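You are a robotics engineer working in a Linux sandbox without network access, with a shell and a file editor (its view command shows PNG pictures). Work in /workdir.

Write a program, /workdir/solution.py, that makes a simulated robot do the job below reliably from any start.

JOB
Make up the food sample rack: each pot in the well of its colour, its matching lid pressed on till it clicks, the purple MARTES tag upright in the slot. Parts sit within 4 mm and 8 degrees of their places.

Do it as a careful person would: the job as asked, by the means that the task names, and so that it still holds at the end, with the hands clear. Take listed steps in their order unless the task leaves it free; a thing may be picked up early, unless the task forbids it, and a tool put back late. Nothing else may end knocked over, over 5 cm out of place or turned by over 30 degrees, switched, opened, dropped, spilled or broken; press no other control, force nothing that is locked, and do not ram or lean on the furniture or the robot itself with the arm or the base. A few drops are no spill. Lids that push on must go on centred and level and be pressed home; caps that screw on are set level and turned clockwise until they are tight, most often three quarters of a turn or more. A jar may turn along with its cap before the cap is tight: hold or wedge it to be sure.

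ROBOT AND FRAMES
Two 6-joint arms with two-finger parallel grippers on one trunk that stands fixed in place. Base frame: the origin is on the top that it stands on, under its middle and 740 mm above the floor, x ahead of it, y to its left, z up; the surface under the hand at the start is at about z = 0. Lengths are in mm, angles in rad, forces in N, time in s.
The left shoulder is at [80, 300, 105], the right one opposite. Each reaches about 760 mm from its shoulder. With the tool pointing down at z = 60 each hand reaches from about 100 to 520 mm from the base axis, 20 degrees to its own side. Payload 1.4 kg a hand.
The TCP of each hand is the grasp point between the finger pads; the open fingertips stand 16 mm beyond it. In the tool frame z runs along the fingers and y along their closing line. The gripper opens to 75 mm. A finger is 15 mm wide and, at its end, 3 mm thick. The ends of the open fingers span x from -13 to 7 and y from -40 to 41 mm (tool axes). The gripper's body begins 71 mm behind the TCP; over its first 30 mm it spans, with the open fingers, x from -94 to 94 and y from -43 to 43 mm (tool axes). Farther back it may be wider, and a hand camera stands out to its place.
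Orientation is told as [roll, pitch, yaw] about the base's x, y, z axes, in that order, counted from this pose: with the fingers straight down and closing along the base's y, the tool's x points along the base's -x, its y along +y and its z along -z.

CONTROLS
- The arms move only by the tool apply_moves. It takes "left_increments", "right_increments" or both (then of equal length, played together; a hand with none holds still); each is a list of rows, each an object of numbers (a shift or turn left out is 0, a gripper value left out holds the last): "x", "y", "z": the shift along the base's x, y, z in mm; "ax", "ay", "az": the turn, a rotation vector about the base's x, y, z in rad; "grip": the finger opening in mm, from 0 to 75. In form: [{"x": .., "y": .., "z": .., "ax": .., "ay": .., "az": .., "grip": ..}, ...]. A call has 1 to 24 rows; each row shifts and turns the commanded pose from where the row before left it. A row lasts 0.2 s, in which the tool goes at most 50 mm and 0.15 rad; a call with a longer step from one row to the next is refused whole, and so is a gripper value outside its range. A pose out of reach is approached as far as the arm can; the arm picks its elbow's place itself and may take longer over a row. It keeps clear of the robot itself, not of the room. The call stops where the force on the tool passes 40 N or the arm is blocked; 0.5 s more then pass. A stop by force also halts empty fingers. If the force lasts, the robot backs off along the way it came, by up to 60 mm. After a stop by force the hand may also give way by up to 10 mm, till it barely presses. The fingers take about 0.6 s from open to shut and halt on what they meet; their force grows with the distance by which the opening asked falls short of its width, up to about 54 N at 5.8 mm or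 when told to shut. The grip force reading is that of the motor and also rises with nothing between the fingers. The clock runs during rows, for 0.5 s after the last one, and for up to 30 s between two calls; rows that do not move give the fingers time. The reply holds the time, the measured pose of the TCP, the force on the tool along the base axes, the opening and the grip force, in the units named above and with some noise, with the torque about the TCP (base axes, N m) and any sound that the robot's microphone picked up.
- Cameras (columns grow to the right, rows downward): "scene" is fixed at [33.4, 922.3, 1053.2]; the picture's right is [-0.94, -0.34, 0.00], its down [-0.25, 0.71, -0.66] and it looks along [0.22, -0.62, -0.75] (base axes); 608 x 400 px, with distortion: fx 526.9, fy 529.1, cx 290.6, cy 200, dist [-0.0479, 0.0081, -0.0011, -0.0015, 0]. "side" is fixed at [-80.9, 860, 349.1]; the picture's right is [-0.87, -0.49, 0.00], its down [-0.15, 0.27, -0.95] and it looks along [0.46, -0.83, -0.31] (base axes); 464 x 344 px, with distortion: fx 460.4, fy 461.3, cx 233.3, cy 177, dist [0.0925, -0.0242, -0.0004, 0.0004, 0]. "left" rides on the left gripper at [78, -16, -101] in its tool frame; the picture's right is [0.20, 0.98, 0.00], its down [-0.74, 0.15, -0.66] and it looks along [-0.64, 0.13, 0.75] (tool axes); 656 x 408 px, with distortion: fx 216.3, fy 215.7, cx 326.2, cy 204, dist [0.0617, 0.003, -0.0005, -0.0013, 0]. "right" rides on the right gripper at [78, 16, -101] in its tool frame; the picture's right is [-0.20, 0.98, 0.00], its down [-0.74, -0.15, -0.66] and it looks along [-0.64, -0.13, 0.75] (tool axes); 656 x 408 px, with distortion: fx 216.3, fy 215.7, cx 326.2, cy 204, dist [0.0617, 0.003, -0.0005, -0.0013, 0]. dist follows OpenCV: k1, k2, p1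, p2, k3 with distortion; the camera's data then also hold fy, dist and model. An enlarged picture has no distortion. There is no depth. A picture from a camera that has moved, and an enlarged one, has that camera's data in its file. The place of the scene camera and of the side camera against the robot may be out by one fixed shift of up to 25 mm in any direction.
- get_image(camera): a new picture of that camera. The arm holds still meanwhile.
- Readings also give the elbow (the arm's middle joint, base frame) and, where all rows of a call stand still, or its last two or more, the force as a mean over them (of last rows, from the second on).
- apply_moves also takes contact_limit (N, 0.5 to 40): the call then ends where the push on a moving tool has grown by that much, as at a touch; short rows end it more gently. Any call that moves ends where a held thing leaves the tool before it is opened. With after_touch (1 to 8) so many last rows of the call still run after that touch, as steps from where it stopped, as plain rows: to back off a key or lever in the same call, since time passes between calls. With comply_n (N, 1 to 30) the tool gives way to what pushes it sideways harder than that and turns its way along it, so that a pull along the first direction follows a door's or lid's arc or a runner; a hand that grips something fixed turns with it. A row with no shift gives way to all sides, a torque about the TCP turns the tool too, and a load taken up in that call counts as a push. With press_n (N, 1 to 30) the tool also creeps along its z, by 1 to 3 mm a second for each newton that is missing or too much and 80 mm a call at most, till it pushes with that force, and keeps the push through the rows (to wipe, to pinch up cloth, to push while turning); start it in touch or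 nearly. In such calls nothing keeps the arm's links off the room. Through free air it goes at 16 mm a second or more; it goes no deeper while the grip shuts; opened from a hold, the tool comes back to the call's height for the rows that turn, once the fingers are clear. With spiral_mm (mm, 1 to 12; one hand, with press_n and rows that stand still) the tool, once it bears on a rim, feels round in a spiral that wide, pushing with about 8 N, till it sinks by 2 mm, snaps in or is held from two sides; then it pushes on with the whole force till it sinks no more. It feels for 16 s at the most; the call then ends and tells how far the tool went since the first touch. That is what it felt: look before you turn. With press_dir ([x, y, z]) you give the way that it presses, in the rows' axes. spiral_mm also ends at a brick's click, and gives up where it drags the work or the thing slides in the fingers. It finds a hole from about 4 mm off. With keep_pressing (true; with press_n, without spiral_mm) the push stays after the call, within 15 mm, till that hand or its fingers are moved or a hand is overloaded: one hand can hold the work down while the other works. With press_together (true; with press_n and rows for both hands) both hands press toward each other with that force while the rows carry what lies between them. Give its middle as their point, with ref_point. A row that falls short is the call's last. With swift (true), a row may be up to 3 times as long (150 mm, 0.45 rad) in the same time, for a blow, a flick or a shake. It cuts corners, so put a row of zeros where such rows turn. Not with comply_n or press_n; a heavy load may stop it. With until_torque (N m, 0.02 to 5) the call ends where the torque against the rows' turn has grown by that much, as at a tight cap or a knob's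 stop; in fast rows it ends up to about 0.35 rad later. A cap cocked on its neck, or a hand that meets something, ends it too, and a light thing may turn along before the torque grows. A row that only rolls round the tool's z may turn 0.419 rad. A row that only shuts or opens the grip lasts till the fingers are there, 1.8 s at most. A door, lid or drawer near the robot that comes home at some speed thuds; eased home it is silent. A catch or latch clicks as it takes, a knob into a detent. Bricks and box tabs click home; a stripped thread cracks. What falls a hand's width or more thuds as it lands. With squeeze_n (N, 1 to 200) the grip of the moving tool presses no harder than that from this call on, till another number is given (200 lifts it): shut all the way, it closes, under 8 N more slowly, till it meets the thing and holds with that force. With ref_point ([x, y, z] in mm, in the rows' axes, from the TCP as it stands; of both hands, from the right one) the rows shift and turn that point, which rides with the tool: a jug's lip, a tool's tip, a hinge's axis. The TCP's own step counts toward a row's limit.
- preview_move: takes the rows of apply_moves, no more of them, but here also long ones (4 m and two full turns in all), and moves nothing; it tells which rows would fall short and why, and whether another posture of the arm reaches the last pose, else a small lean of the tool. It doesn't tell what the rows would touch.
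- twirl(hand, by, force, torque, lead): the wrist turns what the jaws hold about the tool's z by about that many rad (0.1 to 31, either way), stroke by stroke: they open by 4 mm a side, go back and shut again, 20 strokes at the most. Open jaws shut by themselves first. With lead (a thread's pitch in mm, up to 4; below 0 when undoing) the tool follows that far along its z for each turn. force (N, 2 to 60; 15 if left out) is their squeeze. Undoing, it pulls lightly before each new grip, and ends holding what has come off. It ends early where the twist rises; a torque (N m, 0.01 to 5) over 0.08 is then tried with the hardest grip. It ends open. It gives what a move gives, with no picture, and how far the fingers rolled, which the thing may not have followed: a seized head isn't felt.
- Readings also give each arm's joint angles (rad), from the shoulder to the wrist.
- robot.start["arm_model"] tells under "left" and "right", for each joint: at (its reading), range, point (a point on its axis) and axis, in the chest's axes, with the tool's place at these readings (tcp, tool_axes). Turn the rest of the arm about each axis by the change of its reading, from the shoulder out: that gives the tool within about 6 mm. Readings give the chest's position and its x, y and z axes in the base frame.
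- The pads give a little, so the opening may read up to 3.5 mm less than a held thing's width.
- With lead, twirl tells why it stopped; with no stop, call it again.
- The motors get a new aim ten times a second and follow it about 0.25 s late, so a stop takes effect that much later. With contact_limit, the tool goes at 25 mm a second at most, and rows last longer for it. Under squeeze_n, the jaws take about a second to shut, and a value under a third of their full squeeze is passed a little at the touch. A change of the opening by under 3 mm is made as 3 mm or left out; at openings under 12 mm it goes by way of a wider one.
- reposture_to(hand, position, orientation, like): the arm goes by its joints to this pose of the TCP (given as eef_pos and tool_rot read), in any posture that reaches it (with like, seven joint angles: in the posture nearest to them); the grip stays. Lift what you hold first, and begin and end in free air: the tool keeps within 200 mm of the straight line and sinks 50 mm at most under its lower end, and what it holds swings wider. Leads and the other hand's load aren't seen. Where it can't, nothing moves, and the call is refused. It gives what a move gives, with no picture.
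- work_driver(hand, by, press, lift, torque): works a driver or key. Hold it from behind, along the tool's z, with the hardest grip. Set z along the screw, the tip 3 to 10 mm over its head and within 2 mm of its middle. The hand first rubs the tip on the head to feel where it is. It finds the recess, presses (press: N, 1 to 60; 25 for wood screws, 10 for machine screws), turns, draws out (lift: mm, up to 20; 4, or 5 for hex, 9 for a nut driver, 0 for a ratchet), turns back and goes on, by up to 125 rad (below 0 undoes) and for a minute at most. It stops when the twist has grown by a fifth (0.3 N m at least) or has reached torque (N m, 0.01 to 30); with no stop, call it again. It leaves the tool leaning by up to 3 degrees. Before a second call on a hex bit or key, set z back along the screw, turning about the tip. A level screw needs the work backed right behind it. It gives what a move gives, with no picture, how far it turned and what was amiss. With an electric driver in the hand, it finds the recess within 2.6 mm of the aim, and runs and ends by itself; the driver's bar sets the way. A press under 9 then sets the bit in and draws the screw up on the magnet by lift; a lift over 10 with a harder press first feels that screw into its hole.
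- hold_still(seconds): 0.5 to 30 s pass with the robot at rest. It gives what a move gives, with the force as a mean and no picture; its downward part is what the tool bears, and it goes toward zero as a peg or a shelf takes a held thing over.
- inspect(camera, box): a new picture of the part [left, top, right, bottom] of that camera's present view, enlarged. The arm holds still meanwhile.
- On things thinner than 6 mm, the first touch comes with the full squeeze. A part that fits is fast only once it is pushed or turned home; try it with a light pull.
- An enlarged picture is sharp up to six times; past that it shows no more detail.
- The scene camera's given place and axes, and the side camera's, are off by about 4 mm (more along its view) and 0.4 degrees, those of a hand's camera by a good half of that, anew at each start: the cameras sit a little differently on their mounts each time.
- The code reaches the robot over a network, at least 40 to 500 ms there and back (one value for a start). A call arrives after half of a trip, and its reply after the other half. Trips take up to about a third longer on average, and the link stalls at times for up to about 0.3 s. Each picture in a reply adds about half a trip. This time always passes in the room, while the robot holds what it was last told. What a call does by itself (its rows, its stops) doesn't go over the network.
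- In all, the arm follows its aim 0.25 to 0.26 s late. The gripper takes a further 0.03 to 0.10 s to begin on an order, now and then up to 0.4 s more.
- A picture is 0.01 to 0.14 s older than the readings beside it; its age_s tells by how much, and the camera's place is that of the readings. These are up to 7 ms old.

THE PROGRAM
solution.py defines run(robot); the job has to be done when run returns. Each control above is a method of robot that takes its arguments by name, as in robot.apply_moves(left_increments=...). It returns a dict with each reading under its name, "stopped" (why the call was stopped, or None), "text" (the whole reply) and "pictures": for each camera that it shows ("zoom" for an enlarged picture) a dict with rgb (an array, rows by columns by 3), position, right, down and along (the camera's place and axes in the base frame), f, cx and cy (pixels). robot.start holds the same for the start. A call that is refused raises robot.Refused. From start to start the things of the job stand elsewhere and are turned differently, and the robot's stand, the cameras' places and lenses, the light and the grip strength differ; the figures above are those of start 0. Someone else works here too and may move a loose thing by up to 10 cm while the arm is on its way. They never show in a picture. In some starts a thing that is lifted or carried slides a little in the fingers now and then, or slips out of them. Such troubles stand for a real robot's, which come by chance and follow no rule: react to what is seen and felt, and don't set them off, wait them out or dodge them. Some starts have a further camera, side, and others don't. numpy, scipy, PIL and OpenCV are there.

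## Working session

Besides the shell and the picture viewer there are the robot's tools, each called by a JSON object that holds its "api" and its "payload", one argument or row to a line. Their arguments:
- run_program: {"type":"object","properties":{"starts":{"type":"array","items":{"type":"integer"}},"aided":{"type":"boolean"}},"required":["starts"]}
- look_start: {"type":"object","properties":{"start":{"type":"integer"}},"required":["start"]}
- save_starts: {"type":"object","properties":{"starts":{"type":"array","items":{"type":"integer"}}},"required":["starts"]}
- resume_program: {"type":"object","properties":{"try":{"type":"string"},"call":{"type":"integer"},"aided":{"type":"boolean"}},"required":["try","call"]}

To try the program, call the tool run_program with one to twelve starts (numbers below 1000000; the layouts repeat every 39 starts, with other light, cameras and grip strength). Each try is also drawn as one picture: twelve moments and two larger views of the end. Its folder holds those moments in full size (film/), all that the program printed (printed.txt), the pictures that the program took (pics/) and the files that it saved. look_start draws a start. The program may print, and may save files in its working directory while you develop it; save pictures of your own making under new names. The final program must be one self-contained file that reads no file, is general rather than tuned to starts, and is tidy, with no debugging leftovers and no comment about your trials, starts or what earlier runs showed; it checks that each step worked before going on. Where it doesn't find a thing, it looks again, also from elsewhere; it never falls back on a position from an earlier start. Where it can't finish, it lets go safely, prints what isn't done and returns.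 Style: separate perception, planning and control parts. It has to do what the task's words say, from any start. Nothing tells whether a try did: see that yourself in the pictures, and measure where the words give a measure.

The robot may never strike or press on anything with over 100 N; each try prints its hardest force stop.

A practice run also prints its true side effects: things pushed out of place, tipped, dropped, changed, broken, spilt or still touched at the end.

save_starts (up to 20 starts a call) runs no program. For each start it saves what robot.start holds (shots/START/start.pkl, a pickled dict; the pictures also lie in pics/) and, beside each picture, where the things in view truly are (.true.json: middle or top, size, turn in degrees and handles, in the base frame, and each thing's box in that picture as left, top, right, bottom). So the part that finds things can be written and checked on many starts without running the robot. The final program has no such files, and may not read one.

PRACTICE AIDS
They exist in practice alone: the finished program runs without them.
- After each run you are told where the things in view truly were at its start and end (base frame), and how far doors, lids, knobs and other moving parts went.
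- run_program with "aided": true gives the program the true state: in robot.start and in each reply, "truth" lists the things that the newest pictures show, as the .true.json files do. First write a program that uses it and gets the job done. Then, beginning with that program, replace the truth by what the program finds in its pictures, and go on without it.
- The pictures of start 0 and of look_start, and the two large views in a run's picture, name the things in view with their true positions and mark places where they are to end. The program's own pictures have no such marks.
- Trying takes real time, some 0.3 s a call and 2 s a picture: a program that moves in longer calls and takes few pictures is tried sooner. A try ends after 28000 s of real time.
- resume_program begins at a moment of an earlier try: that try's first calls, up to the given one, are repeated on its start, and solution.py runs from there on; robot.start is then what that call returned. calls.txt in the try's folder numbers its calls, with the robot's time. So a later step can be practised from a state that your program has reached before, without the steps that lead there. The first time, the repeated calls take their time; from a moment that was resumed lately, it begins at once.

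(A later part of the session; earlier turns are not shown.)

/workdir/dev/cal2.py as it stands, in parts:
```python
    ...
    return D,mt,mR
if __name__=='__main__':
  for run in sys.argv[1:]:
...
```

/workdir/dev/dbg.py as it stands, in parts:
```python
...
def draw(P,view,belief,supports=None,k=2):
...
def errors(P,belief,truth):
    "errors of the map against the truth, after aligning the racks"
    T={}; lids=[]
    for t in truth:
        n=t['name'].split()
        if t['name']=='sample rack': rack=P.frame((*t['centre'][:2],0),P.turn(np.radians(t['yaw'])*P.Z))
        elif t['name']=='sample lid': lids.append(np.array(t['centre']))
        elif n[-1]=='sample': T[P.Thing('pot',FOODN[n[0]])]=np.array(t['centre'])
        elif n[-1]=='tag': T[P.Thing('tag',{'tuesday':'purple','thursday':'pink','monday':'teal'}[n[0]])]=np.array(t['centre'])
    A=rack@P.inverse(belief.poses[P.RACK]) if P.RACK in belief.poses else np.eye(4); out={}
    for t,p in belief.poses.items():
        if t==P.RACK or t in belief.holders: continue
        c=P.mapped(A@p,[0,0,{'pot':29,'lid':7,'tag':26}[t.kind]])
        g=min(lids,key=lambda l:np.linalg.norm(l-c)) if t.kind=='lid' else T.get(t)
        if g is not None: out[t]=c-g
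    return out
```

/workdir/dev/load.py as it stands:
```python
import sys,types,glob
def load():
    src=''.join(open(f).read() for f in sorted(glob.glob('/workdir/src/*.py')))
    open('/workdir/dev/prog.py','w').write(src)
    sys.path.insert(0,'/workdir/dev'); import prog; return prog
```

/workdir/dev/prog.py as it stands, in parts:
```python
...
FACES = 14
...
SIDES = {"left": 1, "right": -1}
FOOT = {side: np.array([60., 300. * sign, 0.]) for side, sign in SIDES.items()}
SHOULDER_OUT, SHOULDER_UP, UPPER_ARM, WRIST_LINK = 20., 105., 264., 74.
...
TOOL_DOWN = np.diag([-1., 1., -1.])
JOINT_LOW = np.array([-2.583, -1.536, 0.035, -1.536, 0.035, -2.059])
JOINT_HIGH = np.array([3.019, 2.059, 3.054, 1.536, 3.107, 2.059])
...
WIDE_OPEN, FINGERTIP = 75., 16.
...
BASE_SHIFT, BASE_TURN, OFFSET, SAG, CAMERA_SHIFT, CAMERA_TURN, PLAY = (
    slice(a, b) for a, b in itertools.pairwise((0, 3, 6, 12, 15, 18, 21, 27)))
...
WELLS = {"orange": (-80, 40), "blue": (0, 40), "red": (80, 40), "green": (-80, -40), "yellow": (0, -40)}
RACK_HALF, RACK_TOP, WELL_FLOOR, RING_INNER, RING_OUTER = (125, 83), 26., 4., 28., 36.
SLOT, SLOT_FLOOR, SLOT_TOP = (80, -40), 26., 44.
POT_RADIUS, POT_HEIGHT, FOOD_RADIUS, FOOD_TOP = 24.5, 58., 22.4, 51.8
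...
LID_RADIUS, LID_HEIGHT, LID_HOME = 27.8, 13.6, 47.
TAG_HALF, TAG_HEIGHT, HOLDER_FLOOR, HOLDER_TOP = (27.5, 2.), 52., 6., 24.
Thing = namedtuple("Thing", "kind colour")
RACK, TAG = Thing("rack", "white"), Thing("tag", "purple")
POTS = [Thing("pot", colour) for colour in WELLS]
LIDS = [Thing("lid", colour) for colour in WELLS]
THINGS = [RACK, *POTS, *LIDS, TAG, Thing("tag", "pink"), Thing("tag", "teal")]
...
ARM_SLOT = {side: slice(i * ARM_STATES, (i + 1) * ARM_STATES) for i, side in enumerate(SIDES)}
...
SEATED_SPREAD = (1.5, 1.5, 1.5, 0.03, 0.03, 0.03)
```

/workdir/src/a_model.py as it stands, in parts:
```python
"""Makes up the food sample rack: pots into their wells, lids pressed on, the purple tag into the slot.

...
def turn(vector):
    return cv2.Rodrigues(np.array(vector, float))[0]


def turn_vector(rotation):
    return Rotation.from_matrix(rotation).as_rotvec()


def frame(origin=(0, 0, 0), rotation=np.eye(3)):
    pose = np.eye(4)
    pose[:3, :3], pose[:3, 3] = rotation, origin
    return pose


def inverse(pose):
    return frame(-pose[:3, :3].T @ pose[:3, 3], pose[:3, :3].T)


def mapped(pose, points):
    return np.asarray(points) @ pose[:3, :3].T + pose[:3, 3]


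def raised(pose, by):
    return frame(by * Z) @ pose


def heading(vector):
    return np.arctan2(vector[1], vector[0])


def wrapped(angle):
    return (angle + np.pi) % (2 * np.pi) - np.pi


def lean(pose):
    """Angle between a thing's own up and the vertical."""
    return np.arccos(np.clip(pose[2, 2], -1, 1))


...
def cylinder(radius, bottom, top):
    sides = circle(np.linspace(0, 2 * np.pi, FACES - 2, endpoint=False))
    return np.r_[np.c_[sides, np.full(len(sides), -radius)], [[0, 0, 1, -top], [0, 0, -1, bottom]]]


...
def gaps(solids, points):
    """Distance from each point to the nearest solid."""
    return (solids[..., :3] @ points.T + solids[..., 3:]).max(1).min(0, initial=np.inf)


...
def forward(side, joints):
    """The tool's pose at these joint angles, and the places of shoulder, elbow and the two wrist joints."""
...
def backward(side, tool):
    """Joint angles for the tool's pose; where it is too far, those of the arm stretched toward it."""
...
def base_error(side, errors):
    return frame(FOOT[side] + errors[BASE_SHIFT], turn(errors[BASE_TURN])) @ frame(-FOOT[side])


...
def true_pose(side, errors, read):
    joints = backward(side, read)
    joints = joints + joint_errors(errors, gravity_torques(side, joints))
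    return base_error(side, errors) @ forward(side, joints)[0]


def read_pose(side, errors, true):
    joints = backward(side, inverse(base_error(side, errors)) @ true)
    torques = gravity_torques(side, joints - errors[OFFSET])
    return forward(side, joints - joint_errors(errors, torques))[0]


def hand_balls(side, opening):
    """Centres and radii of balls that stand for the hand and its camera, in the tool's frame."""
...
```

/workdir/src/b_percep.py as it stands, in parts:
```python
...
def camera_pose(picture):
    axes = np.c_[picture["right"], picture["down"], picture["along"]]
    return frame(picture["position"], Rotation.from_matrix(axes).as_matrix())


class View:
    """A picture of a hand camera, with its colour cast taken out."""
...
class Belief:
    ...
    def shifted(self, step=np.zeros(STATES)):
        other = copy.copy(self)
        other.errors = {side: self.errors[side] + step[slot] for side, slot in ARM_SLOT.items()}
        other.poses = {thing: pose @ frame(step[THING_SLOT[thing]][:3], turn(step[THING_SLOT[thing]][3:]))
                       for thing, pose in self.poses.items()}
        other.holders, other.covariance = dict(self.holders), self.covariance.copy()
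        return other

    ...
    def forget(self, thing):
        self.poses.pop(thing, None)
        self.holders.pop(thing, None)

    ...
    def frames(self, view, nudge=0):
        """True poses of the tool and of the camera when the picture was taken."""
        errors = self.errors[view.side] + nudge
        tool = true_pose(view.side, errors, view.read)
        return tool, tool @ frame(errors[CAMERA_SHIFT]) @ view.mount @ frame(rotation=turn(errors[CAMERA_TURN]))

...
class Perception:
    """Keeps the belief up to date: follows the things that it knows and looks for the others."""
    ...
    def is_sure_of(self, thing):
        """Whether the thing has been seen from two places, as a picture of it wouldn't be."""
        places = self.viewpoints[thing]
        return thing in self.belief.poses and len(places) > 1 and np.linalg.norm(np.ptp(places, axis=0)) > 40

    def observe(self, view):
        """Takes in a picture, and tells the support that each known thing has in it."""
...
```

View /workdir/dev/m1.png

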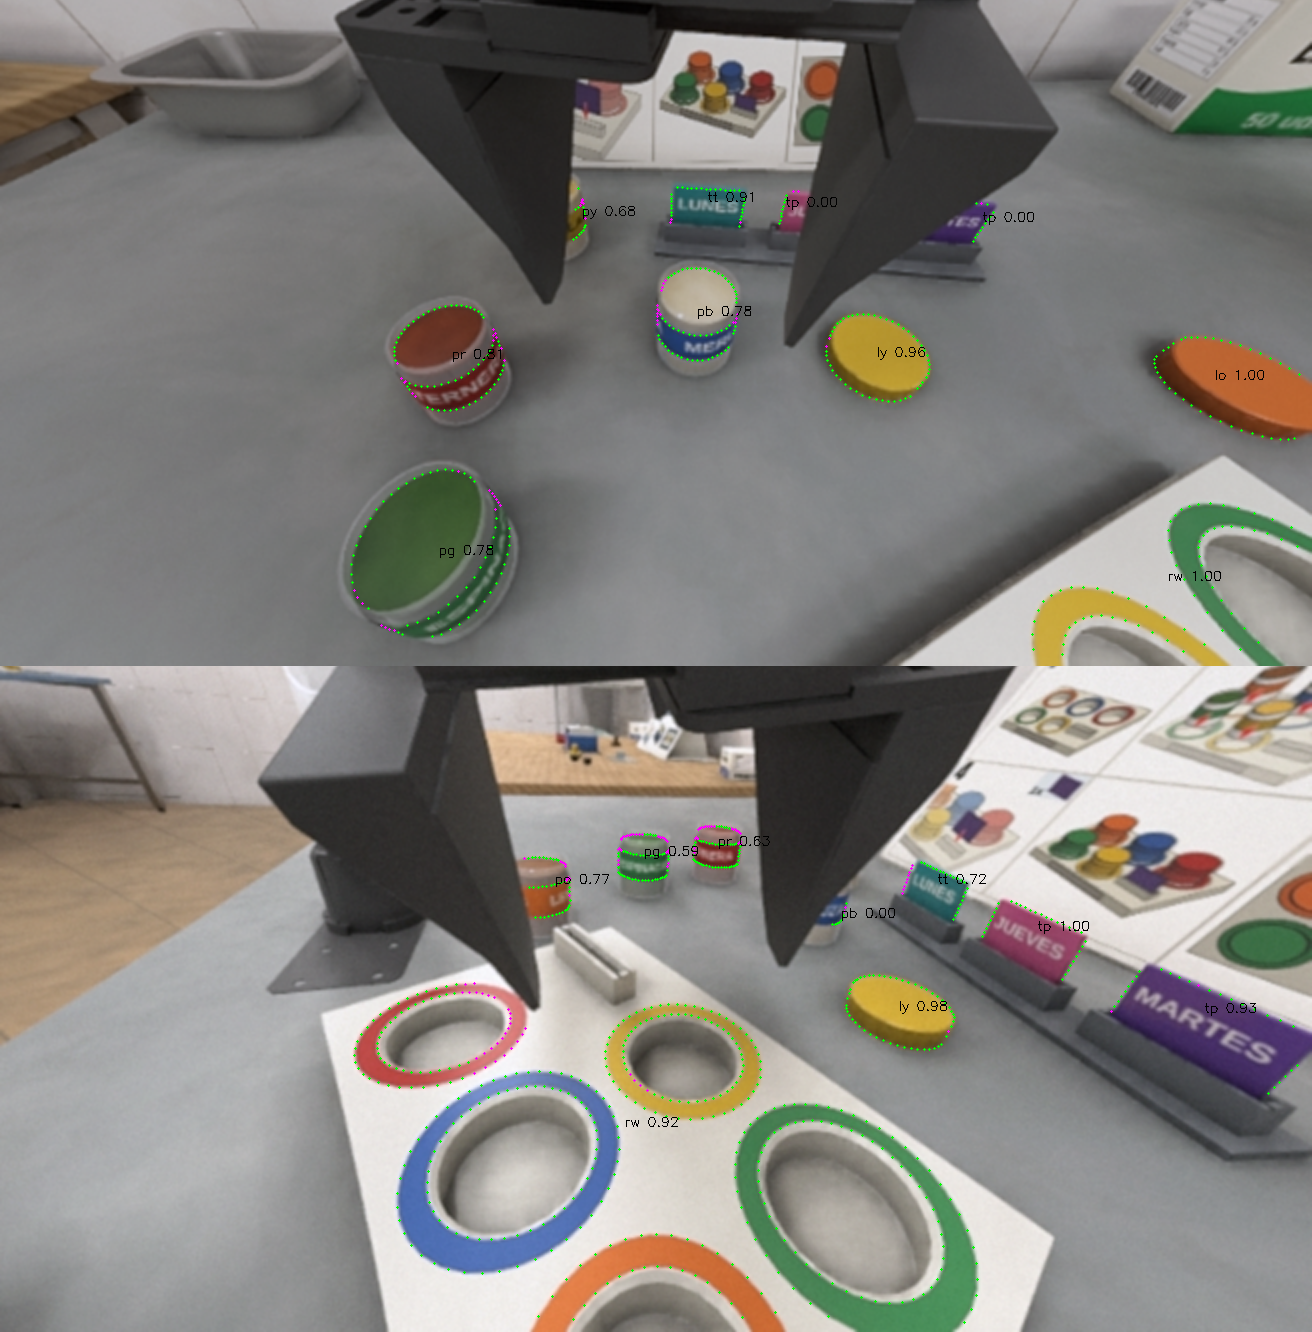

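```bash
cd /workdir; cat > src/c_plan.py <<'E'


# ======================================================================================================
# Planning
# ======================================================================================================

TILTS = np.radians([8, 15, 22, 29, 36])
YAWS = np.radians(np.arange(-105, 106, 15))
WIDTH = {"pot": 2 * POT_RADIUS, "lid": 2 * LID_RADIUS, "tag": 2 * TAG_HALF[0]}
HEIGHT = {"pot": POT_HEIGHT, "lid": LID_HEIGHT, "tag": TAG_HEIGHT}
RELEASE_GAP = 12.
CARRY_HEIGHT = 80.
TRAVEL_HEIGHT = 116.
EASY_RADIUS = 320.
POLE = np.array([cylinder(58, 0, 70), cylinder(36, 0, 600)])

Plan = namedtuple("Plan", "side pick put goal")


def tool_pose(point, yaw, tilt):
    return frame(point, turn(yaw * Z) @ turn(-tilt * Y) @ TOOL_DOWN)


def grip_pose(kind, origin, yaw, tilt):
    """The tool's pose on a thing that stands at origin. A lid is taken with the tips just off the table."""
    pinch, height = {"pot": ((-2, 0, 5), 46), "tag": ((-2, 0, 5), 40),
                     "lid": ((-1, 0, 10), 2.5 + 6 * np.cos(tilt) + 8 * np.sin(tilt))}[kind]
    return tool_pose(origin + height * Z, yaw, tilt) @ frame(np.negative(pinch))


def tool_for(kind, held, goal, like):
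    """The tool's pose nearest to like that brings a held thing to its goal."""
    rotation = like[:3, :3]
    rotation = Rotation.align_vectors(goal[:3, 2], rotation @ held[:3, 2])[0].as_matrix() @ rotation
    if kind == "tag":
        askew = wrapped(2 * (heading(goal[:3, 0]) - heading(rotation @ held[:3, 0]))) / 2
        rotation = turn(askew * Z) @ rotation
    return frame(goal[:3, 3] - rotation @ held[:3, 3], rotation)


def to_polar(side, pose):
    """Azimuth, radius and height round the arm's foot; yaw against the azimuth, pitch and roll."""
    offset = pose[:3, 3] - FOOT[side]
    angles = Rotation.from_matrix(turn(-heading(offset) * Z) @ pose[:3, :3] @ TOOL_DOWN).as_euler("ZYX")
    return np.r_[heading(offset), np.hypot(*offset[:2]), offset[2], angles]


def from_polar(side, polar):
    azimuth, radius, height, yaw, pitch, roll = polar
    return frame(FOOT[side] + turn(azimuth * Z) @ [radius, 0, height],
                 turn((azimuth + yaw) * Z) @ turn(pitch * Y) @ turn(roll * X) @ TOOL_DOWN)


def station(side, outward, radius, height, yaw, tilt, roll=0):
    """A pose given in degrees for the left arm, mirrored for the right one."""
    sign = SIDES[side]
    return from_polar(side, [*np.radians([sign * outward]), radius, height,
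                             *np.radians([sign * yaw, -tilt, sign * roll])])


PARKING = (60, 250, 170, 0, 20)
LOOKOUTS = [(-35, 290, 230, 0, 28), (-55, 260, 230, -10, 28), (-25, 300, 150, -85, 5, -10),
            (-50, 330, 170, 80, 15, 15), (0, 290, 230, 0, 32), (-30, 330, 150, 100, 5, 10),
            (35, 270, 230, 0, 30), (35, 280, 150, 95, 5, 10)]


def backdrop(point):
    """The unmapped room behind a far thing, where leaflets and boxes may stand."""
    plane = np.array([-1, 0, 0.45, max(point[0], 470) + 50]) / np.hypot(1, 0.45)
    return np.resize(plane, (1, FACES, 4))


class Planner:
    def __init__(self, perception):
        self.perception = perception

    @property
    def belief(self):
        return self.perception.belief

    def goal(self, thing):
        """Where a part belongs."""
        poses = self.belief.poses
        if thing.kind == "lid":
            return poses[Thing("pot", thing.colour)] @ frame(LID_HOME * Z)
        return poses[RACK] @ frame((*WELLS[thing.colour], WELL_FLOOR) if thing.kind == "pot" else (*SLOT, SLOT_FLOOR))

    def reaches(self, side, pose, margin=0.05):
        """Whether the arm takes up this true pose with a bent elbow and with the hand clear of the arm."""
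        errors = self.belief.errors[side]
        joints = backward(side, inverse(base_error(side, errors)) @ pose)
        stretched = joints[2] < 0.45 + margin
        joints = joints - errors[OFFSET]
        if stretched or min((joints - JOINT_LOW).min(), (JOINT_HIGH - joints).min()) < margin:
            return False
        tool, (shoulder, elbow, _, _) = forward(side, joints)
        if np.linalg.norm(tool[:2, 3] - FOOT[side][:2]) > 260:
            return True
        balls = hand_balls(side, WIDE_OPEN)
        points = mapped(tool, balls[:, :3])
        for start, end, radius in ((FOOT[side], FOOT[side] + SHOULDER_UP * Z, 68), (shoulder, elbow, 48)):
            along = np.clip((points - start) @ (end - start) / ((end - start) @ (end - start)), 0, 1)
            if (np.linalg.norm(points - start - np.outer(along, end - start), axis=1) - balls[:, 3]).min() < radius:
                return False
        return True

    @staticmethod
    def clearance(side, pose, opening, solids):
        balls = hand_balls(side, opening)
        points = mapped(pose, balls[:, :3])
        over_table = (points[:, 2] - balls[:, 3])[balls[:, 3] > 0]
        return min((gaps(solids, points) - balls[:, 3]).min(), over_table.min())

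    def within_reach(self, side, pose):
        """The pose, drawn toward a radius that suits the arm as far as it has to be; None if that doesn't help."""
        polar = to_polar(side, pose)
        for shift in np.sign(EASY_RADIUS - polar[1]) * np.arange(0, 100, 4):
            pose = from_polar(side, polar + [0, shift, 0, 0, 0, 0])
            if self.reaches(side, pose, 0.02):
                return pose
        return None

    def route(self, side, start, end, height, stride):
        """Poses that go up to the height, round the arm's foot, and down to the end."""
        corners = np.array([to_polar(side, pose) for pose in (start, start, end, end)])
        corners[1:3, 2] = np.maximum(corners[1:3, 2], height)
        poses = []
        for a, b in itertools.pairwise(corners):
            change = b - a
            length = np.linalg.norm([change[0] * max(a[1], b[1]), *change[1:3]])
            swing = max(np.linalg.norm([change[0] + change[3], *change[4:]]), abs(change[3]))
            count = int(np.ceil(max(length / stride, swing / (stride / 300)) - 0.01))
            for part in np.arange(1, count + 1) / max(count, 1):
                pose = from_polar(side, a + part * change)
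                drawn = self.within_reach(side, pose)
                poses.append(pose if drawn is None else drawn)
        return poses[:-1] + [end]

    def stances(self, side, thing, pose, tilt, opening, rise):
        """The ways for a hand to hold a thing at this pose and to rise from there, as (cost, tool), best first."""
        solids = np.concatenate([self.belief.solids(but=[thing]), POLE, backdrop(pose[:3, 3])])
        azimuth = heading(pose[:3, 3] - FOOT[side])
        yaws = wrapped(heading(pose[:3, 1]) + np.array([0, np.pi]) - azimuth) if thing.kind == "tag" else YAWS
        found = []
        for yaw in yaws:
            tool = grip_pose(thing.kind, pose[:3, 3], azimuth + yaw, tilt)
            if not (self.reaches(side, tool) and self.reaches(side, raised(tool, min(rise, 30)), 0.03)):
                continue
            above = self.within_reach(side, raised(tool, rise))
            if above is None:
                continue
            drawn_in = np.linalg.norm(above[:2, 3] - tool[:2, 3])
            gap = min(self.clearance(side, pose, opening, solids) for pose in (tool, (tool + above) / 2, above))
            if gap > 2 and drawn_in < 45:
                found.append((0.3 * yaw ** 2 + 0.012 * max(16 - gap, 0) ** 2 + 0.05 * drawn_in, tool))
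        return sorted(found, key=lambda stance: stance[0])

    def pick_stances(self, side, thing, pose, tilt):
        return self.stances(side, thing, pose, tilt, WIDE_OPEN, CARRY_HEIGHT - pose[2, 3])

    def put_stances(self, side, thing, pose, tilt):
        rise = max(CARRY_HEIGHT - pose[2, 3], 30)
        return self.stances(side, thing, pose, tilt, WIDTH[thing.kind] + RELEASE_GAP, rise)

    def moves(self, thing, start, goal, sides=SIDES):
        """Plans that take a thing from one pose to another in one grip, best first."""
        options = []
        for side, tilt in itertools.product(sides, TILTS):
            picks = self.pick_stances(side, thing, start, tilt)[:3]
            puts = self.put_stances(side, thing, goal, tilt)[:2] if picks else []
            reach = max(np.linalg.norm(pose[:2, 3] - FOOT[side][:2]) for pose in (start, goal))
            for (pick_cost, pick), (put_cost, put) in itertools.product(picks, puts):
                options.append((pick_cost + put_cost + 3 * tilt ** 2 + reach / 400, Plan(side, pick, put, goal)))
        return [plan for _, plan in sorted(options, key=lambda option: option[0])]

    def free_spots(self, thing):
        """Clear places on the table between the arms, those nearest to both first."""
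        spots = np.array([(x, y, 0) for x in range(130, 471, 20) for y in range(-200, 201, 20)], float)
        room = gaps(np.concatenate([self.belief.solids(but=[thing]), POLE]), spots + 5 * Z)
        reach = np.max([np.linalg.norm(spots - foot, axis=1) for foot in FOOT.values()], 0)
        order = np.argsort(reach - 3 * np.minimum(room, 80))
        return [frame(spot) for spot in spots[order][room[order] > 45]]

    def plans(self, thing):
        """Plans for a part: straight to its goal, else to a spot from which the other hand can go on."""
        start, goal = self.belief.poses[thing], self.goal(thing)
        yield from self.moves(thing, start, goal)[:8]
        if thing.kind != "tag":
            for spot in self.free_spots(thing)[:12]:
                if np.linalg.norm(spot[:3, 3] - start[:3, 3]) > 40 and self.moves(thing, spot, goal):
                    yield from self.moves(thing, start, spot)[:2]
E
cat > dev/t2.py <<'E'
import sys,pickle,time,json; sys.path.insert(0,'/workdir/dev')
from load import load; P=load(); import numpy as np,dbg
def world(st):
    truth=json.load(open(f'/workdir/shots/{st}/pics/000_scene.true.json'))['things']
    import glob
    for f in glob.glob(f'/workdir/shots/{st}/pics/*.true.json'):
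        for t in json.load(open(f))['things']:
            if not any(t['centre']==u['centre'] and t['name']==u['name'] for u in truth): truth.append(t)
    per=P.Perception(); b=per.belief; cols=list(P.WELLS); np.random.default_rng(st).shuffle(cols)
    for t in truth:
        n=t['name'].split(); T=P.frame((*t['centre'][:2],6 if n[-1]=='tag' else 0),P.turn(np.radians(t['yaw'])*P.Z))
        if t['name']=='sample rack': th=P.RACK
        elif t['name']=='sample lid': th=P.Thing('lid',cols.pop())
        elif n[-1]=='sample': th=P.Thing('pot',dbg.FOODN[n[0]])
        elif n[-1]=='tag': th=P.Thing('tag',{'tuesday':'purple','thursday':'pink','monday':'teal'}[n[0]])
        else: continue
        b.put(th,T,[1]*6)
    return per
if __name__=='__main__':
  for st in eval(sys.argv[1]):
    per=world(st); pl=P.Planner(per); b=per.belief; out=[]; t0=time.time()
    for th in [*P.POTS,*P.LIDS,P.TAG]:
        s=''
        for k in range(3):
            plan=next(pl.plans(th),None)
            if plan is None: s+='NONE'; break
            a,c=[np.degrees(P.to_polar(plan.side,x)) for x in(plan.pick,plan.put)]
            s+=f'{plan.side[0]}{-a[4]:.0f}/{a[3]:.0f}/{c[3]:.0f}'
            b.put(th,plan.goal,[1]*6)
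            if plan.goal[2,3]>1: break
            s+='>'
        out.append(s)
    print(st,f'{time.time()-t0:.0f}s',' '.join(out),flush=True)
E
python3 dev/t2.py 'range(39)'
```

```text
0 3s l8/-0/0 l8/-0/0 l8/0/-0 l8/0/0 l8/31/15 r8/-0/-0 r8/-0/-0 l22/-0/0 r8/0/-0 r8/0/15 r29/-23/60Traceback (most recent call last):
  File "/workdir/dev/t2.py", line 25, in <module>
    plan=next(pl.plans(th),None)
  File "/workdir/dev/prog.py", line 864, in plans
    start, goal = self.belief.poses[thing], self.goal(thing)
                  ~~~~~~~~~~~~~~~~~^^^^^^^
KeyError: Thing(kind='lid', colour='yellow')
```

```bash
cd /workdir; sed -i "s/        s=''/        s=''\n        if th not in b.poses: out.append('-'); continue/" dev/t2.py; (python3 dev/t2.py 'range(1,20)' > /tmp/a.txt 2>&1 &) ; python3 dev/t2.py 'range(20,39)' > /tmp/b.txt 2>&1; sleep 5; cat /tmp/a.txt /tmp/b.txt; wc -l src/*
```

```text
1 3s l8/0/0 l8/-0/-0 l15/15/-0 l8/-0/-0 l29/-0/-0 r29/-15/-0 r15/-0/-0 r8/0/-0 l15/-0/-0 - l22/35/49
2 3s l8/-0/0 l8/-0/0 l8/15/0 l8/-0/0 l8/0/-0 r36/0/-0 l8/-0/0 l8/0/0 r29/0/0 r15/-0/-15 r15/-17/-52
3 3s l8/-0/0 l8/-0/-0 l15/31/0 l8/-0/0 l8/-0/-0 l8/0/0 r15/0/0 r22/15/0 r22/-15/-0 r8/0/-15 r22/-30/-48
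4 3s l15/-0/-0 l8/0/15 l8/-0/-15 l8/0/-15 l8/-0/-0 r8/-0/0 r8/-15/-15 r8/0/15 r15/0/0 r15/0/-15 r29/-43/19
5 3s l8/0/-0 l8/0/-0 l8/15/-0 l8/15/0 l8/0/15 r8/0/-0 r8/-0/0 r8/15/0 r8/-0/-0 r8/0/-0 r15/-38/53
6 3s l8/-0/-0 l8/0/-15 r8/0/-0 l8/0/0 l15/-0/-0 r8/0/-0 r8/-15/0 r8/-0/-0 r8/15/-0 r8/-0/-0 r8/-25/-88
7 2s l22/0/-0 l8/-0/-0 l8/-0/-0 l29/0/0 l15/-0/-0 r8/0/-0 r8/0/15 r8/0/-0 l36/0/15 r8/0/15 r15/-21/-4
8 3s l15/0/0 l8/0/-15 l8/0/0 l8/0/-0 l8/0/15 r8/-15/-0 r8/-0/0 r8/0/-15 r8/0/0 l8/0/15 r29/-25/25
9 3s l22/-0/0 l8/-0/-0 l22/0/0 l8/31/-0 l8/0/-0 r8/-0/0 l22/-0/-0 r8/-0/-0 r15/-0/15 r8/0/15 r15/-34/-62
10 3s l8/0/0 l8/0/-0 l29/0/0 l8/-0/-0 l8/0/0 r15/-0/-15 r15/-0/-0 r29/-0/0 r8/-15/-0 r8/-0/-15 l22/31/-61
11 3s l8/0/0 l8/-0/-0 l15/-0/0 l8/-0/-0 l8/-0/0 l22/-0/0 l8/0/-0 r8/0/-0 r22/0/0 r8/-15/-15 r29/-32/-48
12 3s l8/-0/-0 r15/-0/-0 r22/-0/-0 l22/-0/0 l22/0/-0 r22/0/-0 r8/-15/0 r22/0/-0 r8/-46/-15 r8/-0/0 r22/-15/-43
13 10s l22/-0/0 r36/-0/0 l8/-0/0 NONE l22/-0/0 r8/-0/0 l8/0/0 r22/0/0 r8/0/15>l8/30/31 r8/0/-0 r22/-27/39
14 3s l8/-0/-0 l8/31/0 l8/-0/-0 l8/0/0 l8/-0/-0 r8/-0/0 r8/0/-0 r8/-30/-0 r8/0/-0 r8/-0/0 r22/-24/-54
15 3s l29/0/-0 l36/-0/0 r22/0/-0 r15/-0/-0 l22/-0/-0 r36/0/0 r8/-0/-0 r8/15/-0 r8/0/15 r22/-0/-0 r15/-28/-68
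16 3s l15/0/0 l15/31/0 r15/-0/0 l8/0/-15 l15/0/0 r8/0/0 r8/-0/0 r8/-0/15 r8/-15/15 r8/-0/-15 r8/-8/-49
17 3s l29/0/-0 r15/0/0 l15/-0/0 l15/0/-0 l8/-0/15 r8/0/0 r8/0/-0 r8/0/0 r8/-30/-0 r8/-15/-0 r15/-21/40
18 3s l15/30/0 l8/15/-0 l8/0/-0 l15/0/-0 l8/0/15 r8/-0/0 r8/-0/-15 r8/-0/-15 r8/-0/0 r15/-0/-15 l29/19/-3
19 3s l8/-0/0 r15/-0/-0 l22/0/-0 r29/31/-31 r8/0/15 r8/-30/-0 r15/15/-0 r8/0/-0 r8/0/0 r8/0/15 r15/9/65
20 3s l8/-0/0 l36/-0/-0 l8/0/-0 l15/-0/0 l8/-0/0 r8/30/0 r8/0/-0 r8/-0/0 r8/-0/-0 r8/0/0 r15/6/39
21 3s l8/31/-0 l8/-0/0 l8/-0/0 l8/0/0 l15/-0/-0 l8/0/-0 r8/-15/-0 r8/0/0 r8/-0/0 r8/0/-0 l22/26/70
22 3s l8/-0/-0 l8/-0/-0 l8/15/-0 l8/-0/-0 l8/0/0 r8/0/-0 r8/0/-0 r15/0/0 r8/-0/0 r8/-15/-0 l15/23/-47
23 3s l8/0/-0 l8/-0/-0 l15/0/-0 l8/0/-0 l8/0/-0 r8/0/-0 r8/0/-0 r22/0/-0 r22/-0/-0 r8/0/-0 r15/-15/54
24 3s l15/0/-0 l36/-0/0 l8/0/-0 l15/15/0 l29/0/0 r8/0/0 r8/-0/0 r8/-0/-0 r8/-0/0 r8/0/0 r8/-3/-53
25 2s l29/-0/0 l8/31/15 l8/15/-0 l8/0/0 l22/0/-0 r15/-0/0 r15/-15/15 r8/0/0 r22/-31/-0 l8/0/15 r29/-25/38
26 3s l8/-0/-0 l8/-0/-0 l8/-0/0 l8/-0/0 l15/-0/-0 r15/-0/0 r8/-0/0 r8/0/-0 r15/0/0 r8/-0/-0 r29/-32/-60
27 3s l8/-0/0 l8/15/-0 l8/31/-0 l8/-0/31 l8/-0/-0 l15/0/-0 l22/-0/-0 r8/0/0 r29/61/0 l8/-0/-0 l8/19/59
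28 3s l8/0/0 l8/31/-15 l8/0/0 l8/-0/0 l8/0/-15 r8/0/-0 r15/0/0 l8/-0/15 r8/0/-0 l8/15/-15 l15/40/13
29 3s l8/-0/0 l8/-0/-0 l15/0/0 l8/15/-0 l15/0/0 r8/0/0 r8/-0/-0 r8/0/0 r8/-0/0 r8/0/0 r15/-16/52
30 3s r8/0/-0 l15/0/0 l8/31/-15 l36/-0/0 l29/0/-0 r8/-0/-0 r22/0/-0 r8/-30/-0 r8/0/0 r8/0/-0 r15/-24/-48
31 3s r8/15/-0 r8/0/0 l15/0/0 r29/-0/-0 l36/-0/-0 r8/-30/-0 r36/-0/0 r8/0/0 r22/-0/-15 r15/-0/-0 r15/-27/-73
32 3s l8/-0/0 l8/0/0 l15/0/0 l8/-0/0 l8/0/15 r22/-0/-0 r15/-0/-0 r8/-30/15 r15/-31/-15 r8/0/-15 l29/27/57
33 9s l22/0/0 l36/0/-0 r8/0/0 l15/-0/0 l8/-0/15 r8/-0/0 r8/0/-15 r8/0/15 NONE r8/0/-15 r15/-10/12
34 3s l8/15/-0 l8/-0/-0 l8/-0/-0 l8/0/0 l8/-0/0 r29/0/-0 r15/0/-0 r8/-0/-0 l22/-0/0 l8/15/0 r15/-38/-56
35 3s l8/-0/-0 l8/0/-0 l8/-0/0 l15/31/-0 l15/-0/0 r8/0/-0 r8/-0/-0 r8/15/-0 r8/-0/-0 r8/-15/-0 r15/-30/-61
36 3s l15/-0/-0 l8/-0/0 l8/-0/-0 l8/15/0 l8/0/-0 r8/-0/-0 r22/0/-0 r8/0/0 r8/0/0 r8/0/0 r22/-46/37
37 3s r8/15/0 l15/-0/0 l8/-0/0 l8/15/-0 l8/0/15 r8/-30/0 r22/0/0 r8/-0/-0 r8/-0/-0 r8/-0/-0 r15/-30/40
38 3s l8/0/0 l15/-0/-0 l15/0/0 l8/-0/-0 l8/0/-0 l8/0/0 l15/0/-0 l15/15/0 l15/0/-0 r29/-0/-15 l15/20/-68
  301 src/a_model.py
  377 src/b_percep.py
  191 src/c_plan.py
  869 total
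```

```bash
cd /workdir; cat > dev/t3.py <<'E'
from t2 import *
for st,side,xy in((13,'left',(154,367)),(33,'right',(147,-380)),(7,'right',(166,-279))):
    per=world(st); pl=P.Planner(per); b=per.belief
    th=min(b.poses,key=lambda t:np.linalg.norm(b.poses[t][:2,3]-xy)); pose=b.poses[th]; print(st,th)
    solids=np.concatenate([b.solids(but=[th]),P.POLE]); az=P.heading(pose[:3,3]-P.FOOT[side])
    for tilt in(-16,-8,0,8,15):
        s=''
        for yaw in P.YAWS:
            T=P.grip_pose(th.kind,pose[:3,3],az+yaw,np.radians(tilt)); up=pl.within_reach(side,P.raised(T,80))
            s+=f" {int(pl.reaches(side,T))}{int(pl.reaches(side,P.raised(T,30),.03))}/{-1 if up is None else np.linalg.norm(up[:2,3]-T[:2,3]):.0f}/{pl.clearance(side,T,75,solids):.0f}"
        print(tilt,s)
E
cd dev; python3 t3.py
```

```text
13 Thing(kind='pot', colour='green')
-16  00/12/26 00/12/17 00/16/14 11/20/24 01/32/34 00/-1/38 00/-1/44 00/-1/53 11/-1/60 11/-1/68 11/32/78 11/20/86 00/16/75 00/12/65 00/12/57
-8  00/8/35 00/4/20 00/0/20 01/0/23 01/0/35 00/0/36 00/0/41 00/0/48 01/0/60 11/0/69 11/0/80 01/0/87 00/0/77 00/4/67 00/8/55
0  00/12/39 00/0/27 00/0/27 00/0/27 01/0/35 00/0/37 00/0/38 00/0/45 00/0/53 11/0/67 11/0/77 00/0/77 00/0/77 00/0/63 00/12/48
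8  00/24/44 00/8/34 00/0/34 00/0/31 01/0/35 00/0/37 00/8/35 00/4/41 00/0/45 01/0/62 01/0/65 00/0/65 00/0/65 00/8/55 00/24/45
15  00/48/49 00/20/38 00/0/38 00/0/35 00/0/35 00/0/36 00/16/33 00/12/38 00/0/43 01/0/53 00/0/53 00/0/53 00/0/53 00/20/48 00/48/43
33 Thing(kind='lid', colour='green')
-16  00/8/39 00/0/29 00/0/24 11/0/20 11/0/18 11/0/13 01/0/10 00/0/10 00/0/12 00/0/21 01/0/29 11/0/19 00/0/10 00/0/10 00/8/10
-8  00/8/39 00/0/30 00/0/23 11/0/20 11/0/20 11/0/14 00/0/11 00/4/15 00/8/17 00/0/30 00/0/31 11/0/22 00/0/17 00/0/12 00/8/11
0  00/4/40 00/0/28 00/0/22 00/0/19 11/0/20 01/0/14 00/0/14 00/16/17 00/20/24 00/4/32 00/0/39 00/0/25 00/0/21 00/0/14 00/4/14
8  00/0/36 00/0/24 00/4/20 00/0/18 01/0/19 00/0/18 00/0/19 00/28/20 00/32/30 00/12/36 00/0/44 00/0/30 00/4/24 00/0/19 00/0/19
15  00/0/33 00/0/23 00/4/19 00/4/18 00/0/19 00/0/19 00/8/21 00/40/23 00/44/34 00/16/40 00/0/48 00/4/34 00/4/27 00/0/22 00/0/19
7 Thing(kind='lid', colour='green')
-16  00/20/23 00/12/17 00/4/10 11/0/10 11/0/15 11/0/21 00/0/32 00/4/21 00/12/11 00/8/10 00/0/12 01/0/20 00/4/23 00/12/27 00/20/33
-8  00/16/22 00/12/17 00/8/15 00/0/17 11/0/18 01/0/30 00/0/35 00/12/27 00/20/17 00/12/17 00/0/17 00/0/21 00/8/24 00/12/25 00/16/32
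0  00/16/24 00/12/21 00/12/16 00/4/22 11/0/24 00/0/36 00/0/40 00/24/30 00/28/24 00/16/19 00/0/17 00/4/23 00/12/24 00/12/24 00/16/29
8  00/12/25 00/8/21 00/12/19 00/8/25 00/0/30 00/0/40 00/8/47 00/36/34 00/40/29 00/20/22 00/0/19 00/8/24 00/12/24 00/8/23 00/12/26
15  00/8/24 00/8/22 00/16/22 00/12/28 00/4/34 00/0/44 00/20/52 00/52/38 00/52/32 00/28/24 00/4/22 00/12/23 00/16/23 00/8/22 00/8/24
```

```bash
cd /workdir; python3 - <<'E'
s=open('src/c_plan.py').read()
s=s.replace("TILTS = np.radians([8, 15, 22, 29, 36])","TILTS = np.radians([-8, 0, 8, 15, 22, 29, 36])").replace("8 * np.sin(tilt))}","8 * np.sin(abs(tilt)))}").replace("3 * tilt ** 2 + reach","3 * (tilt - 0.15) ** 2 + reach")
open('src/c_plan.py','w').write(s)
E
cat > src/d_control.py <<'E'


# ======================================================================================================
# Control
# ======================================================================================================

class Setback(Exception):
    """A step didn't work; the job looks at how things stand and goes on from there."""


class Driver:
    """Turns read poses into rows for the robot, and keeps its latest readings."""

    MOST_ROWS, LONGEST_SHIFT, LONGEST_TURN = 24, 48., 0.145

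    def __init__(self, robot):
        self.robot, self.reply = robot, robot.start
        self.mounts = {side: inverse(self.pose(side)) @ camera_pose(robot.start["pictures"][side]) for side in SIDES}

    def pose(self, side):
        rotation = Rotation.from_euler("xyz", self.reply[f"{side}_tool_rot"]).as_matrix() @ TOOL_DOWN
        return frame(self.reply[f"{side}_eef_pos"], rotation)

    def opening(self, side):
        return self.reply[f"{side}_grip_width"]

    def view(self, side):
        return View(side, self.robot.get_image(camera=side)["pictures"][side], self.mounts[side], self.opening(side))

    @staticmethod
    def row(step):
        return dict(zip(("x", "y", "z", "ax", "ay", "az"), map(float, step)))

    def steps(self, side, poses):
        return [np.r_[b[:3, 3] - a[:3, 3], turn_vector(b[:3, :3] @ a[:3, :3].T)]
                for a, b in itertools.pairwise([self.pose(side), *poses])]

    def send(self, side, rows, **options):
        """Plays the rows; tells why the robot stopped, or None."""
        for first in range(0, len(rows), self.MOST_ROWS):
            self.reply = self.robot.apply_moves(**{f"{side}_increments": rows[first:first + self.MOST_ROWS]}, **options)
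            if self.reply["stopped"]:
                break
        return self.reply["stopped"]

    def follow(self, side, poses, stride=LONGEST_SHIFT, **options):
        rows = []
        for step in self.steps(side, poses):
            count = int(max(np.linalg.norm(step[:3]) / stride, np.linalg.norm(step[3:]) / self.LONGEST_TURN)) + 1
            rows += [self.row(step / count)] * count
        return self.send(side, rows + [{}], **options)

    def settle(self, side, pose, tolerance):
        """Makes up for what the soft joints fall short of a pose."""
        for _ in range(5):
            step, = self.steps(side, [pose])
            if np.linalg.norm(step[:3]) < tolerance and np.linalg.norm(step[3:]) < tolerance / 40:
                break
            if self.follow(side, [pose]):
                return self.reply["stopped"]
        return None

    def grip(self, side, opening, **options):
        self.send(side, [{"grip": float(opening)}, {}], **options)

    def allows(self, side, poses):
        """Whether the robot finds that the arm can go through these poses."""
        picked = np.unique(np.linspace(0, len(poses) - 1, self.MOST_ROWS).round().astype(int))
        rows = [self.row(step) for step in self.steps(side, [poses[i] for i in picked])]
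        return not self.robot.preview_move(**{f"{side}_increments": rows}).get(f"{side} hand would fall short")


class Hand:
    """The skills of one arm, in true poses."""

    SQUEEZE = {"pot": 25, "lid": 30, "tag": 20}
    GRIPPED_SPREAD = (2, 0.4, 2, 0.01, 0.05, 0.01)

    def __init__(self, side, driver, perception, planner):
        self.side, self.driver, self.perception, self.planner = side, driver, perception, planner
        self.parked = False

    @property
    def belief(self):
        return self.perception.belief

    @property
    def pose(self):
        return true_pose(self.side, self.belief.errors[self.side], self.driver.pose(self.side))

    def read(self, pose):
        return read_pose(self.side, self.belief.errors[self.side], pose)

    def look(self):
        return self.perception.observe(self.driver.view(self.side))

    def travel(self, end, height=TRAVEL_HEIGHT, stride=42.):
        self.parked = False
        route = self.planner.route(self.side, self.pose, end, height, stride)
        stopped = self.driver.follow(self.side, [self.read(pose) for pose in route])
        if stopped:
            raise Setback(f"the {self.side} arm stopped on its way: {stopped}")

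    def go(self, pose, stride=20., tolerance=None, **options):
        """A straight move, made up to the tolerance if there is one."""
        read = self.read(pose)
        stopped = self.driver.follow(self.side, [read], stride, **options)
        if tolerance and not stopped:
            stopped = self.driver.settle(self.side, read, tolerance)
        if stopped:
            raise Setback(f"the {self.side} hand stopped: {stopped}")

    def park(self):
        if not self.parked:
            self.travel(station(self.side, *PARKING))
            self.parked = True

    def regrip_pose(self, thing, planned):
        """The planned grip, brought to where the thing is now believed to be."""
        pose, tilt = self.belief.poses[thing], -to_polar(self.side, planned)[4]
        yaw = heading(planned[:3, 1]) - np.pi / 2
        if thing.kind == "tag":
            yaw += wrapped(2 * (heading(pose[:3, 1]) - yaw)) / 2
        return grip_pose(thing.kind, pose[:3, 3], yaw, tilt)

    def sight(self, thing, planned):
        """Looks at the thing, and gives the grip for it if it's still where the plan has it."""
        support = self.look().get(thing)
        if not (support and support.confirmed):
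            self.belief.forget(thing)
            raise Setback(f"the {thing.colour} {thing.kind} isn't where it was")
        grip = self.regrip_pose(thing, planned)
        if np.linalg.norm(grip[:3, 3] - planned[:3, 3]) > 10:
            raise Setback(f"the {thing.colour} {thing.kind} has been moved")
        return grip

    def pick(self, thing, planned):
        self.travel(self.planner.within_reach(self.side, raised(planned, TRAVEL_HEIGHT - planned[2, 3])))
        grip = self.sight(thing, planned)
        self.go(self.planner.within_reach(self.side, raised(grip, 30)), tolerance=1.5)
        grip = self.sight(thing, planned)
        self.go(grip, stride=10, tolerance=0.8)
        self.look()
        held = inverse(self.pose) @ self.belief.poses[thing]
        self.driver.grip(self.side, 0, squeeze_n=self.SQUEEZE[thing.kind])
        if abs(self.driver.opening(self.side) - WIDTH[thing.kind] + 1) > 5:
            raise Setback(f"the fingers missed the {thing.colour} {thing.kind}")
        held[1, 3] -= mapped(held, HEIGHT[thing.kind] * 0.7 * Z)[1]
        self.belief.put(thing, held, (1.5, 1.5, 1.5, 0.03, 0.03, 0.03), self.side)

    def hover(self, thing, plan, height):
        goal = plan.goal if plan.goal[2, 3] < 1 else self.planner.goal(thing)
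        return tool_for(thing.kind, self.belief.poses[thing], raised(frame(goal[:3, 3], turn(heading(goal[:3, 0]) * Z)), height), plan.put)

    def carry(self, thing, plan):
        top = self.pose[2, 3] + CARRY_HEIGHT - (self.pose @ self.belief.poses[thing])[2, 3]
        end = self.hover(thing, plan, max(CARRY_HEIGHT - plan.goal[2, 3], 30))
        self.travel(self.planner.within_reach(self.side, end), top, 28.)

    def align(self, thing, plan, height):
        for _ in range(4):
            self.go(self.hover(thing, plan, height), tolerance=0.6)
            self.look()
            if np.linalg.norm(self.hover(thing, plan, height)[:2, 3] - self.pose[:2, 3]) < 0.7:
                break

    def release(self, thing):
        self.belief.put(thing, self.pose @ self.belief.poses[thing], SEATED_SPREAD)
        self.driver.grip(self.side, min(WIDTH[thing.kind] + RELEASE_GAP, WIDE_OPEN))
E
cat > dev/tail.py <<'E'


# ---------------- dev only
import sys as _sys, os as _os, pickle as _pk, time as _time
_sys.path.insert(0,'/workdir/dev')
import dbg as _dbg
np.set_printoptions(precision=1,suppress=True,linewidth=200)
class _Self:
    def __getattr__(s,k): return globals()[k]
_P=_Self()
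class _Rob:
    def __init__(s,r): s._r=r; s.start=r.start; s.Refused=r.Refused; s.n=0; s.truth=r.start.get('truth')
    def __getattr__(s,k):
        f=getattr(s._r,k)
        def g(**kw):
            o=f(**kw); s.n+=1
            if o.get('truth'): s.truth=o['truth']
            if k=='apply_moves':
                for h in SIDES:
                    R=kw.get(h+'_increments')
                    if R:
                        d=np.array([[r.get(c,0) for c in'xyz'] for r in R]).sum(0); gr=[r['grip'] for r in R if 'grip' in r]
                        ex={a:b for a,b in o.items() if not a.startswith(('left_','right_','chest')) and a not in('text','pictures','truth','time','stopped')}
                        print(f"  #{s.n} t{o['time']:.0f} {h[0]} n{len(R)} d{d} {gr or ''} { {a:b for a,b in kw.items() if 'incr' not in a} or ''} -> {np.array(o[h+'_eef_pos'])} F{np.array(o[h+'_ft_force'])} w{o[h+'_grip_width']} g{o[h+'_grasp_force']} {o['stopped'] or ''} {ex or ''}")
            elif k=='preview_move':
                print(f'  #{s.n} preview',[v[:150] for a,v in o.items() if 'short' in a])
            return o
        return g
_obs=Perception.observe; _cnt=[0]; _LOG=[]
def _observe(self,view):
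    before=(self.belief.shifted(),set(self.seated),copy.deepcopy(self.viewpoints)); t0=_time.time()
    s=_obs(self,view); i=_cnt[0]; _cnt[0]+=1; b=self.belief
    _os.makedirs('ov',exist_ok=True); cv2.imwrite(f'ov/{i:03d}.jpg',_dbg.draw(_P,view,b,s),[1,88])
    v=copy.copy(view); v.rgb=v.rgb.astype(np.float16); v.hsv=None
    _pk.dump(dict(view=v.__dict__,belief=(before[0].errors,{tuple(k):x for k,x in before[0].poses.items()},{tuple(k):x for k,x in before[0].holders.items()},before[0].covariance.astype(np.float64)),seated=[tuple(k) for k in before[1]]),open(f'ov/{i:03d}.pkl','wb'))
    held=''.join(f" HELD {b.poses[t][:3,3]} {np.degrees(turn_vector((b.frames(view)[0]@b.poses[t])[:3,:3]@turn(-heading((b.frames(view)[0]@b.poses[t])[:3,0])*Z)))[:2]}" for t in b.holders)
    print(f' v{i}',view.side[0],' '.join(f"{t.kind[0]}{t.colour[:2]}:{x.matched*100:.0f}{'' if x.confirmed else '!'}" for t,x in s.items() if x.in_view),held,'play',np.round(np.degrees(b.errors[view.side][PLAY])*100).astype(int))
    return s
Perception.observe=_observe
def _start(robot):
    _sys.stdout=open('log.txt','w',buffering=1); return _Rob(robot)
E
cat > dev/exp1.py <<'E'

def run(robot):
    robot=_start(robot)
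    d=Driver(robot); per=Perception(); pl=Planner(per); H={s:Hand(s,d,per,pl) for s in SIDES}
    def tr(name): print('TRUTH',[(t['name'],t['centre'],t['tilt'],t['foot_top_z']) for t in robot.truth or [] if name in t['name']])
    for s in('right','left'):
        for lo in LOOKOUTS:
            H[s].travel(station(s,*lo)); H[s].look()
        b=per.belief; print(s,b.errors[s][CAMERA_SHIFT],np.sqrt(np.diag(b.covariance))[ARM_SLOT[s]][CAMERA_SHIFT],np.degrees(b.errors[s][OFFSET]),b.errors[s][BASE_SHIFT])
        H[s].park()
    print('missing',[t for t in THINGS if not per.is_sure_of(t)])
    for th in [POTS[0],POTS[1],LIDS[0],LIDS[1],TAG]:
        print('=====',th)
        plan=next(pl.plans(th)); h=H[plan.side]
        for o in H.values():
            if o is not h: o.park()
        h.pick(th,plan.pick); h.look(); h.carry(th,plan); h.look()
        entry={'pot':RACK_TOP-WELL_FLOOR,'lid':POT_HEIGHT-LID_HOME,'tag':SLOT_TOP-SLOT_FLOOR}[th.kind]
        h.align(th,plan,entry+4)
        for z in list(np.arange(entry,-6,-3.)):
            T=h.hover(th,plan,z); st=d.send(h.side,[d.row(d.steps(h.side,[h.read(T)])[0]) if z==entry else {'z':-3.},{},{}])
            print('want',z,'err',h.pose[:3,3]-T[:3,3],'meanF',d.reply.get(h.side+'_mean force'))
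            if st: break
        h.look(); tr('lid' if th.kind=='lid' else 'tues' if th.kind=='tag' else 'sample')
        if th.kind=='lid':
            d.send(h.side,[{}]*8,press_n=28,press_dir=[0,0,-1]); print(d.reply['text'][-600:]); h.look(); tr('lid')
        h.release(th); per.seated.add(th); h.look()
        h.go(raised(h.pose,40)); d.grip(h.side,75); h.look()
        print('rel rack',(inverse(per.belief.poses[RACK])@per.belief.poses[th])[:3,3],np.degrees(lean(per.belief.poses[th])))
E
cat > dev/mk.sh <<'E'
#!/bin/bash
# mk.sh file... : solution = src + dev tail + given files
cd /workdir; cat src/*.py dev/tail.py "$@" > solution.py; python3 -c "import ast;ast.parse(open('solution.py').read())"
E
chmod +x dev/mk.sh; dev/mk.sh dev/exp1.py
python3 - <<'E'
import sys; sys.path.insert(0,'/workdir/dev')
from load import load; P=load(); import numpy as np
pl=P.Planner(P.Perception())
for lo in P.LOOKOUTS+[P.PARKING]:
    T=P.station('left',*lo); print(lo,pl.reaches('left',T,.12),np.round(P.backward('left',T),2),np.round(T[:3,3]))
E
```

```text
(-35, 290, 230, 0, 28) True [ 0.61 -0.14  1.56  1.23  1.57 -0.  ] [298. 134. 230.]
(-55, 260, 230, -10, 28) True [ 0.93 -0.24  1.64  1.27  1.47 -0.18] [209.  87. 230.]
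(-25, 300, 150, -85, 5, -10) False [ 0.52  0.28  1.4   1.61  1.46 -1.42] [332. 173. 150.]
(-50, 330, 170, 80, 15, 15) False [0.89 0.51 1.01 1.85 1.86 1.48] [272.  47. 170.]
(0, 290, 230, 0, 32) True [-0.   -0.21  1.64  1.15  1.57 -0.  ] [350. 300. 230.]
(-30, 330, 150, 100, 5, 10) False [0.43 0.39 1.27 1.67 1.64 1.66] [346. 135. 150.]
(35, 270, 230, 0, 30) True [-0.61 -0.25  1.65  1.21  1.57  0.  ] [281. 455. 230.]
(35, 280, 150, 95, 5, 10) False [-0.71  0.19  1.52  1.61  1.66  1.57] [289. 461. 150.]
(60, 250, 170, 0, 20) True [-1.05 -0.22  1.84  1.17  1.57  0.  ] [185. 517. 170.]
```

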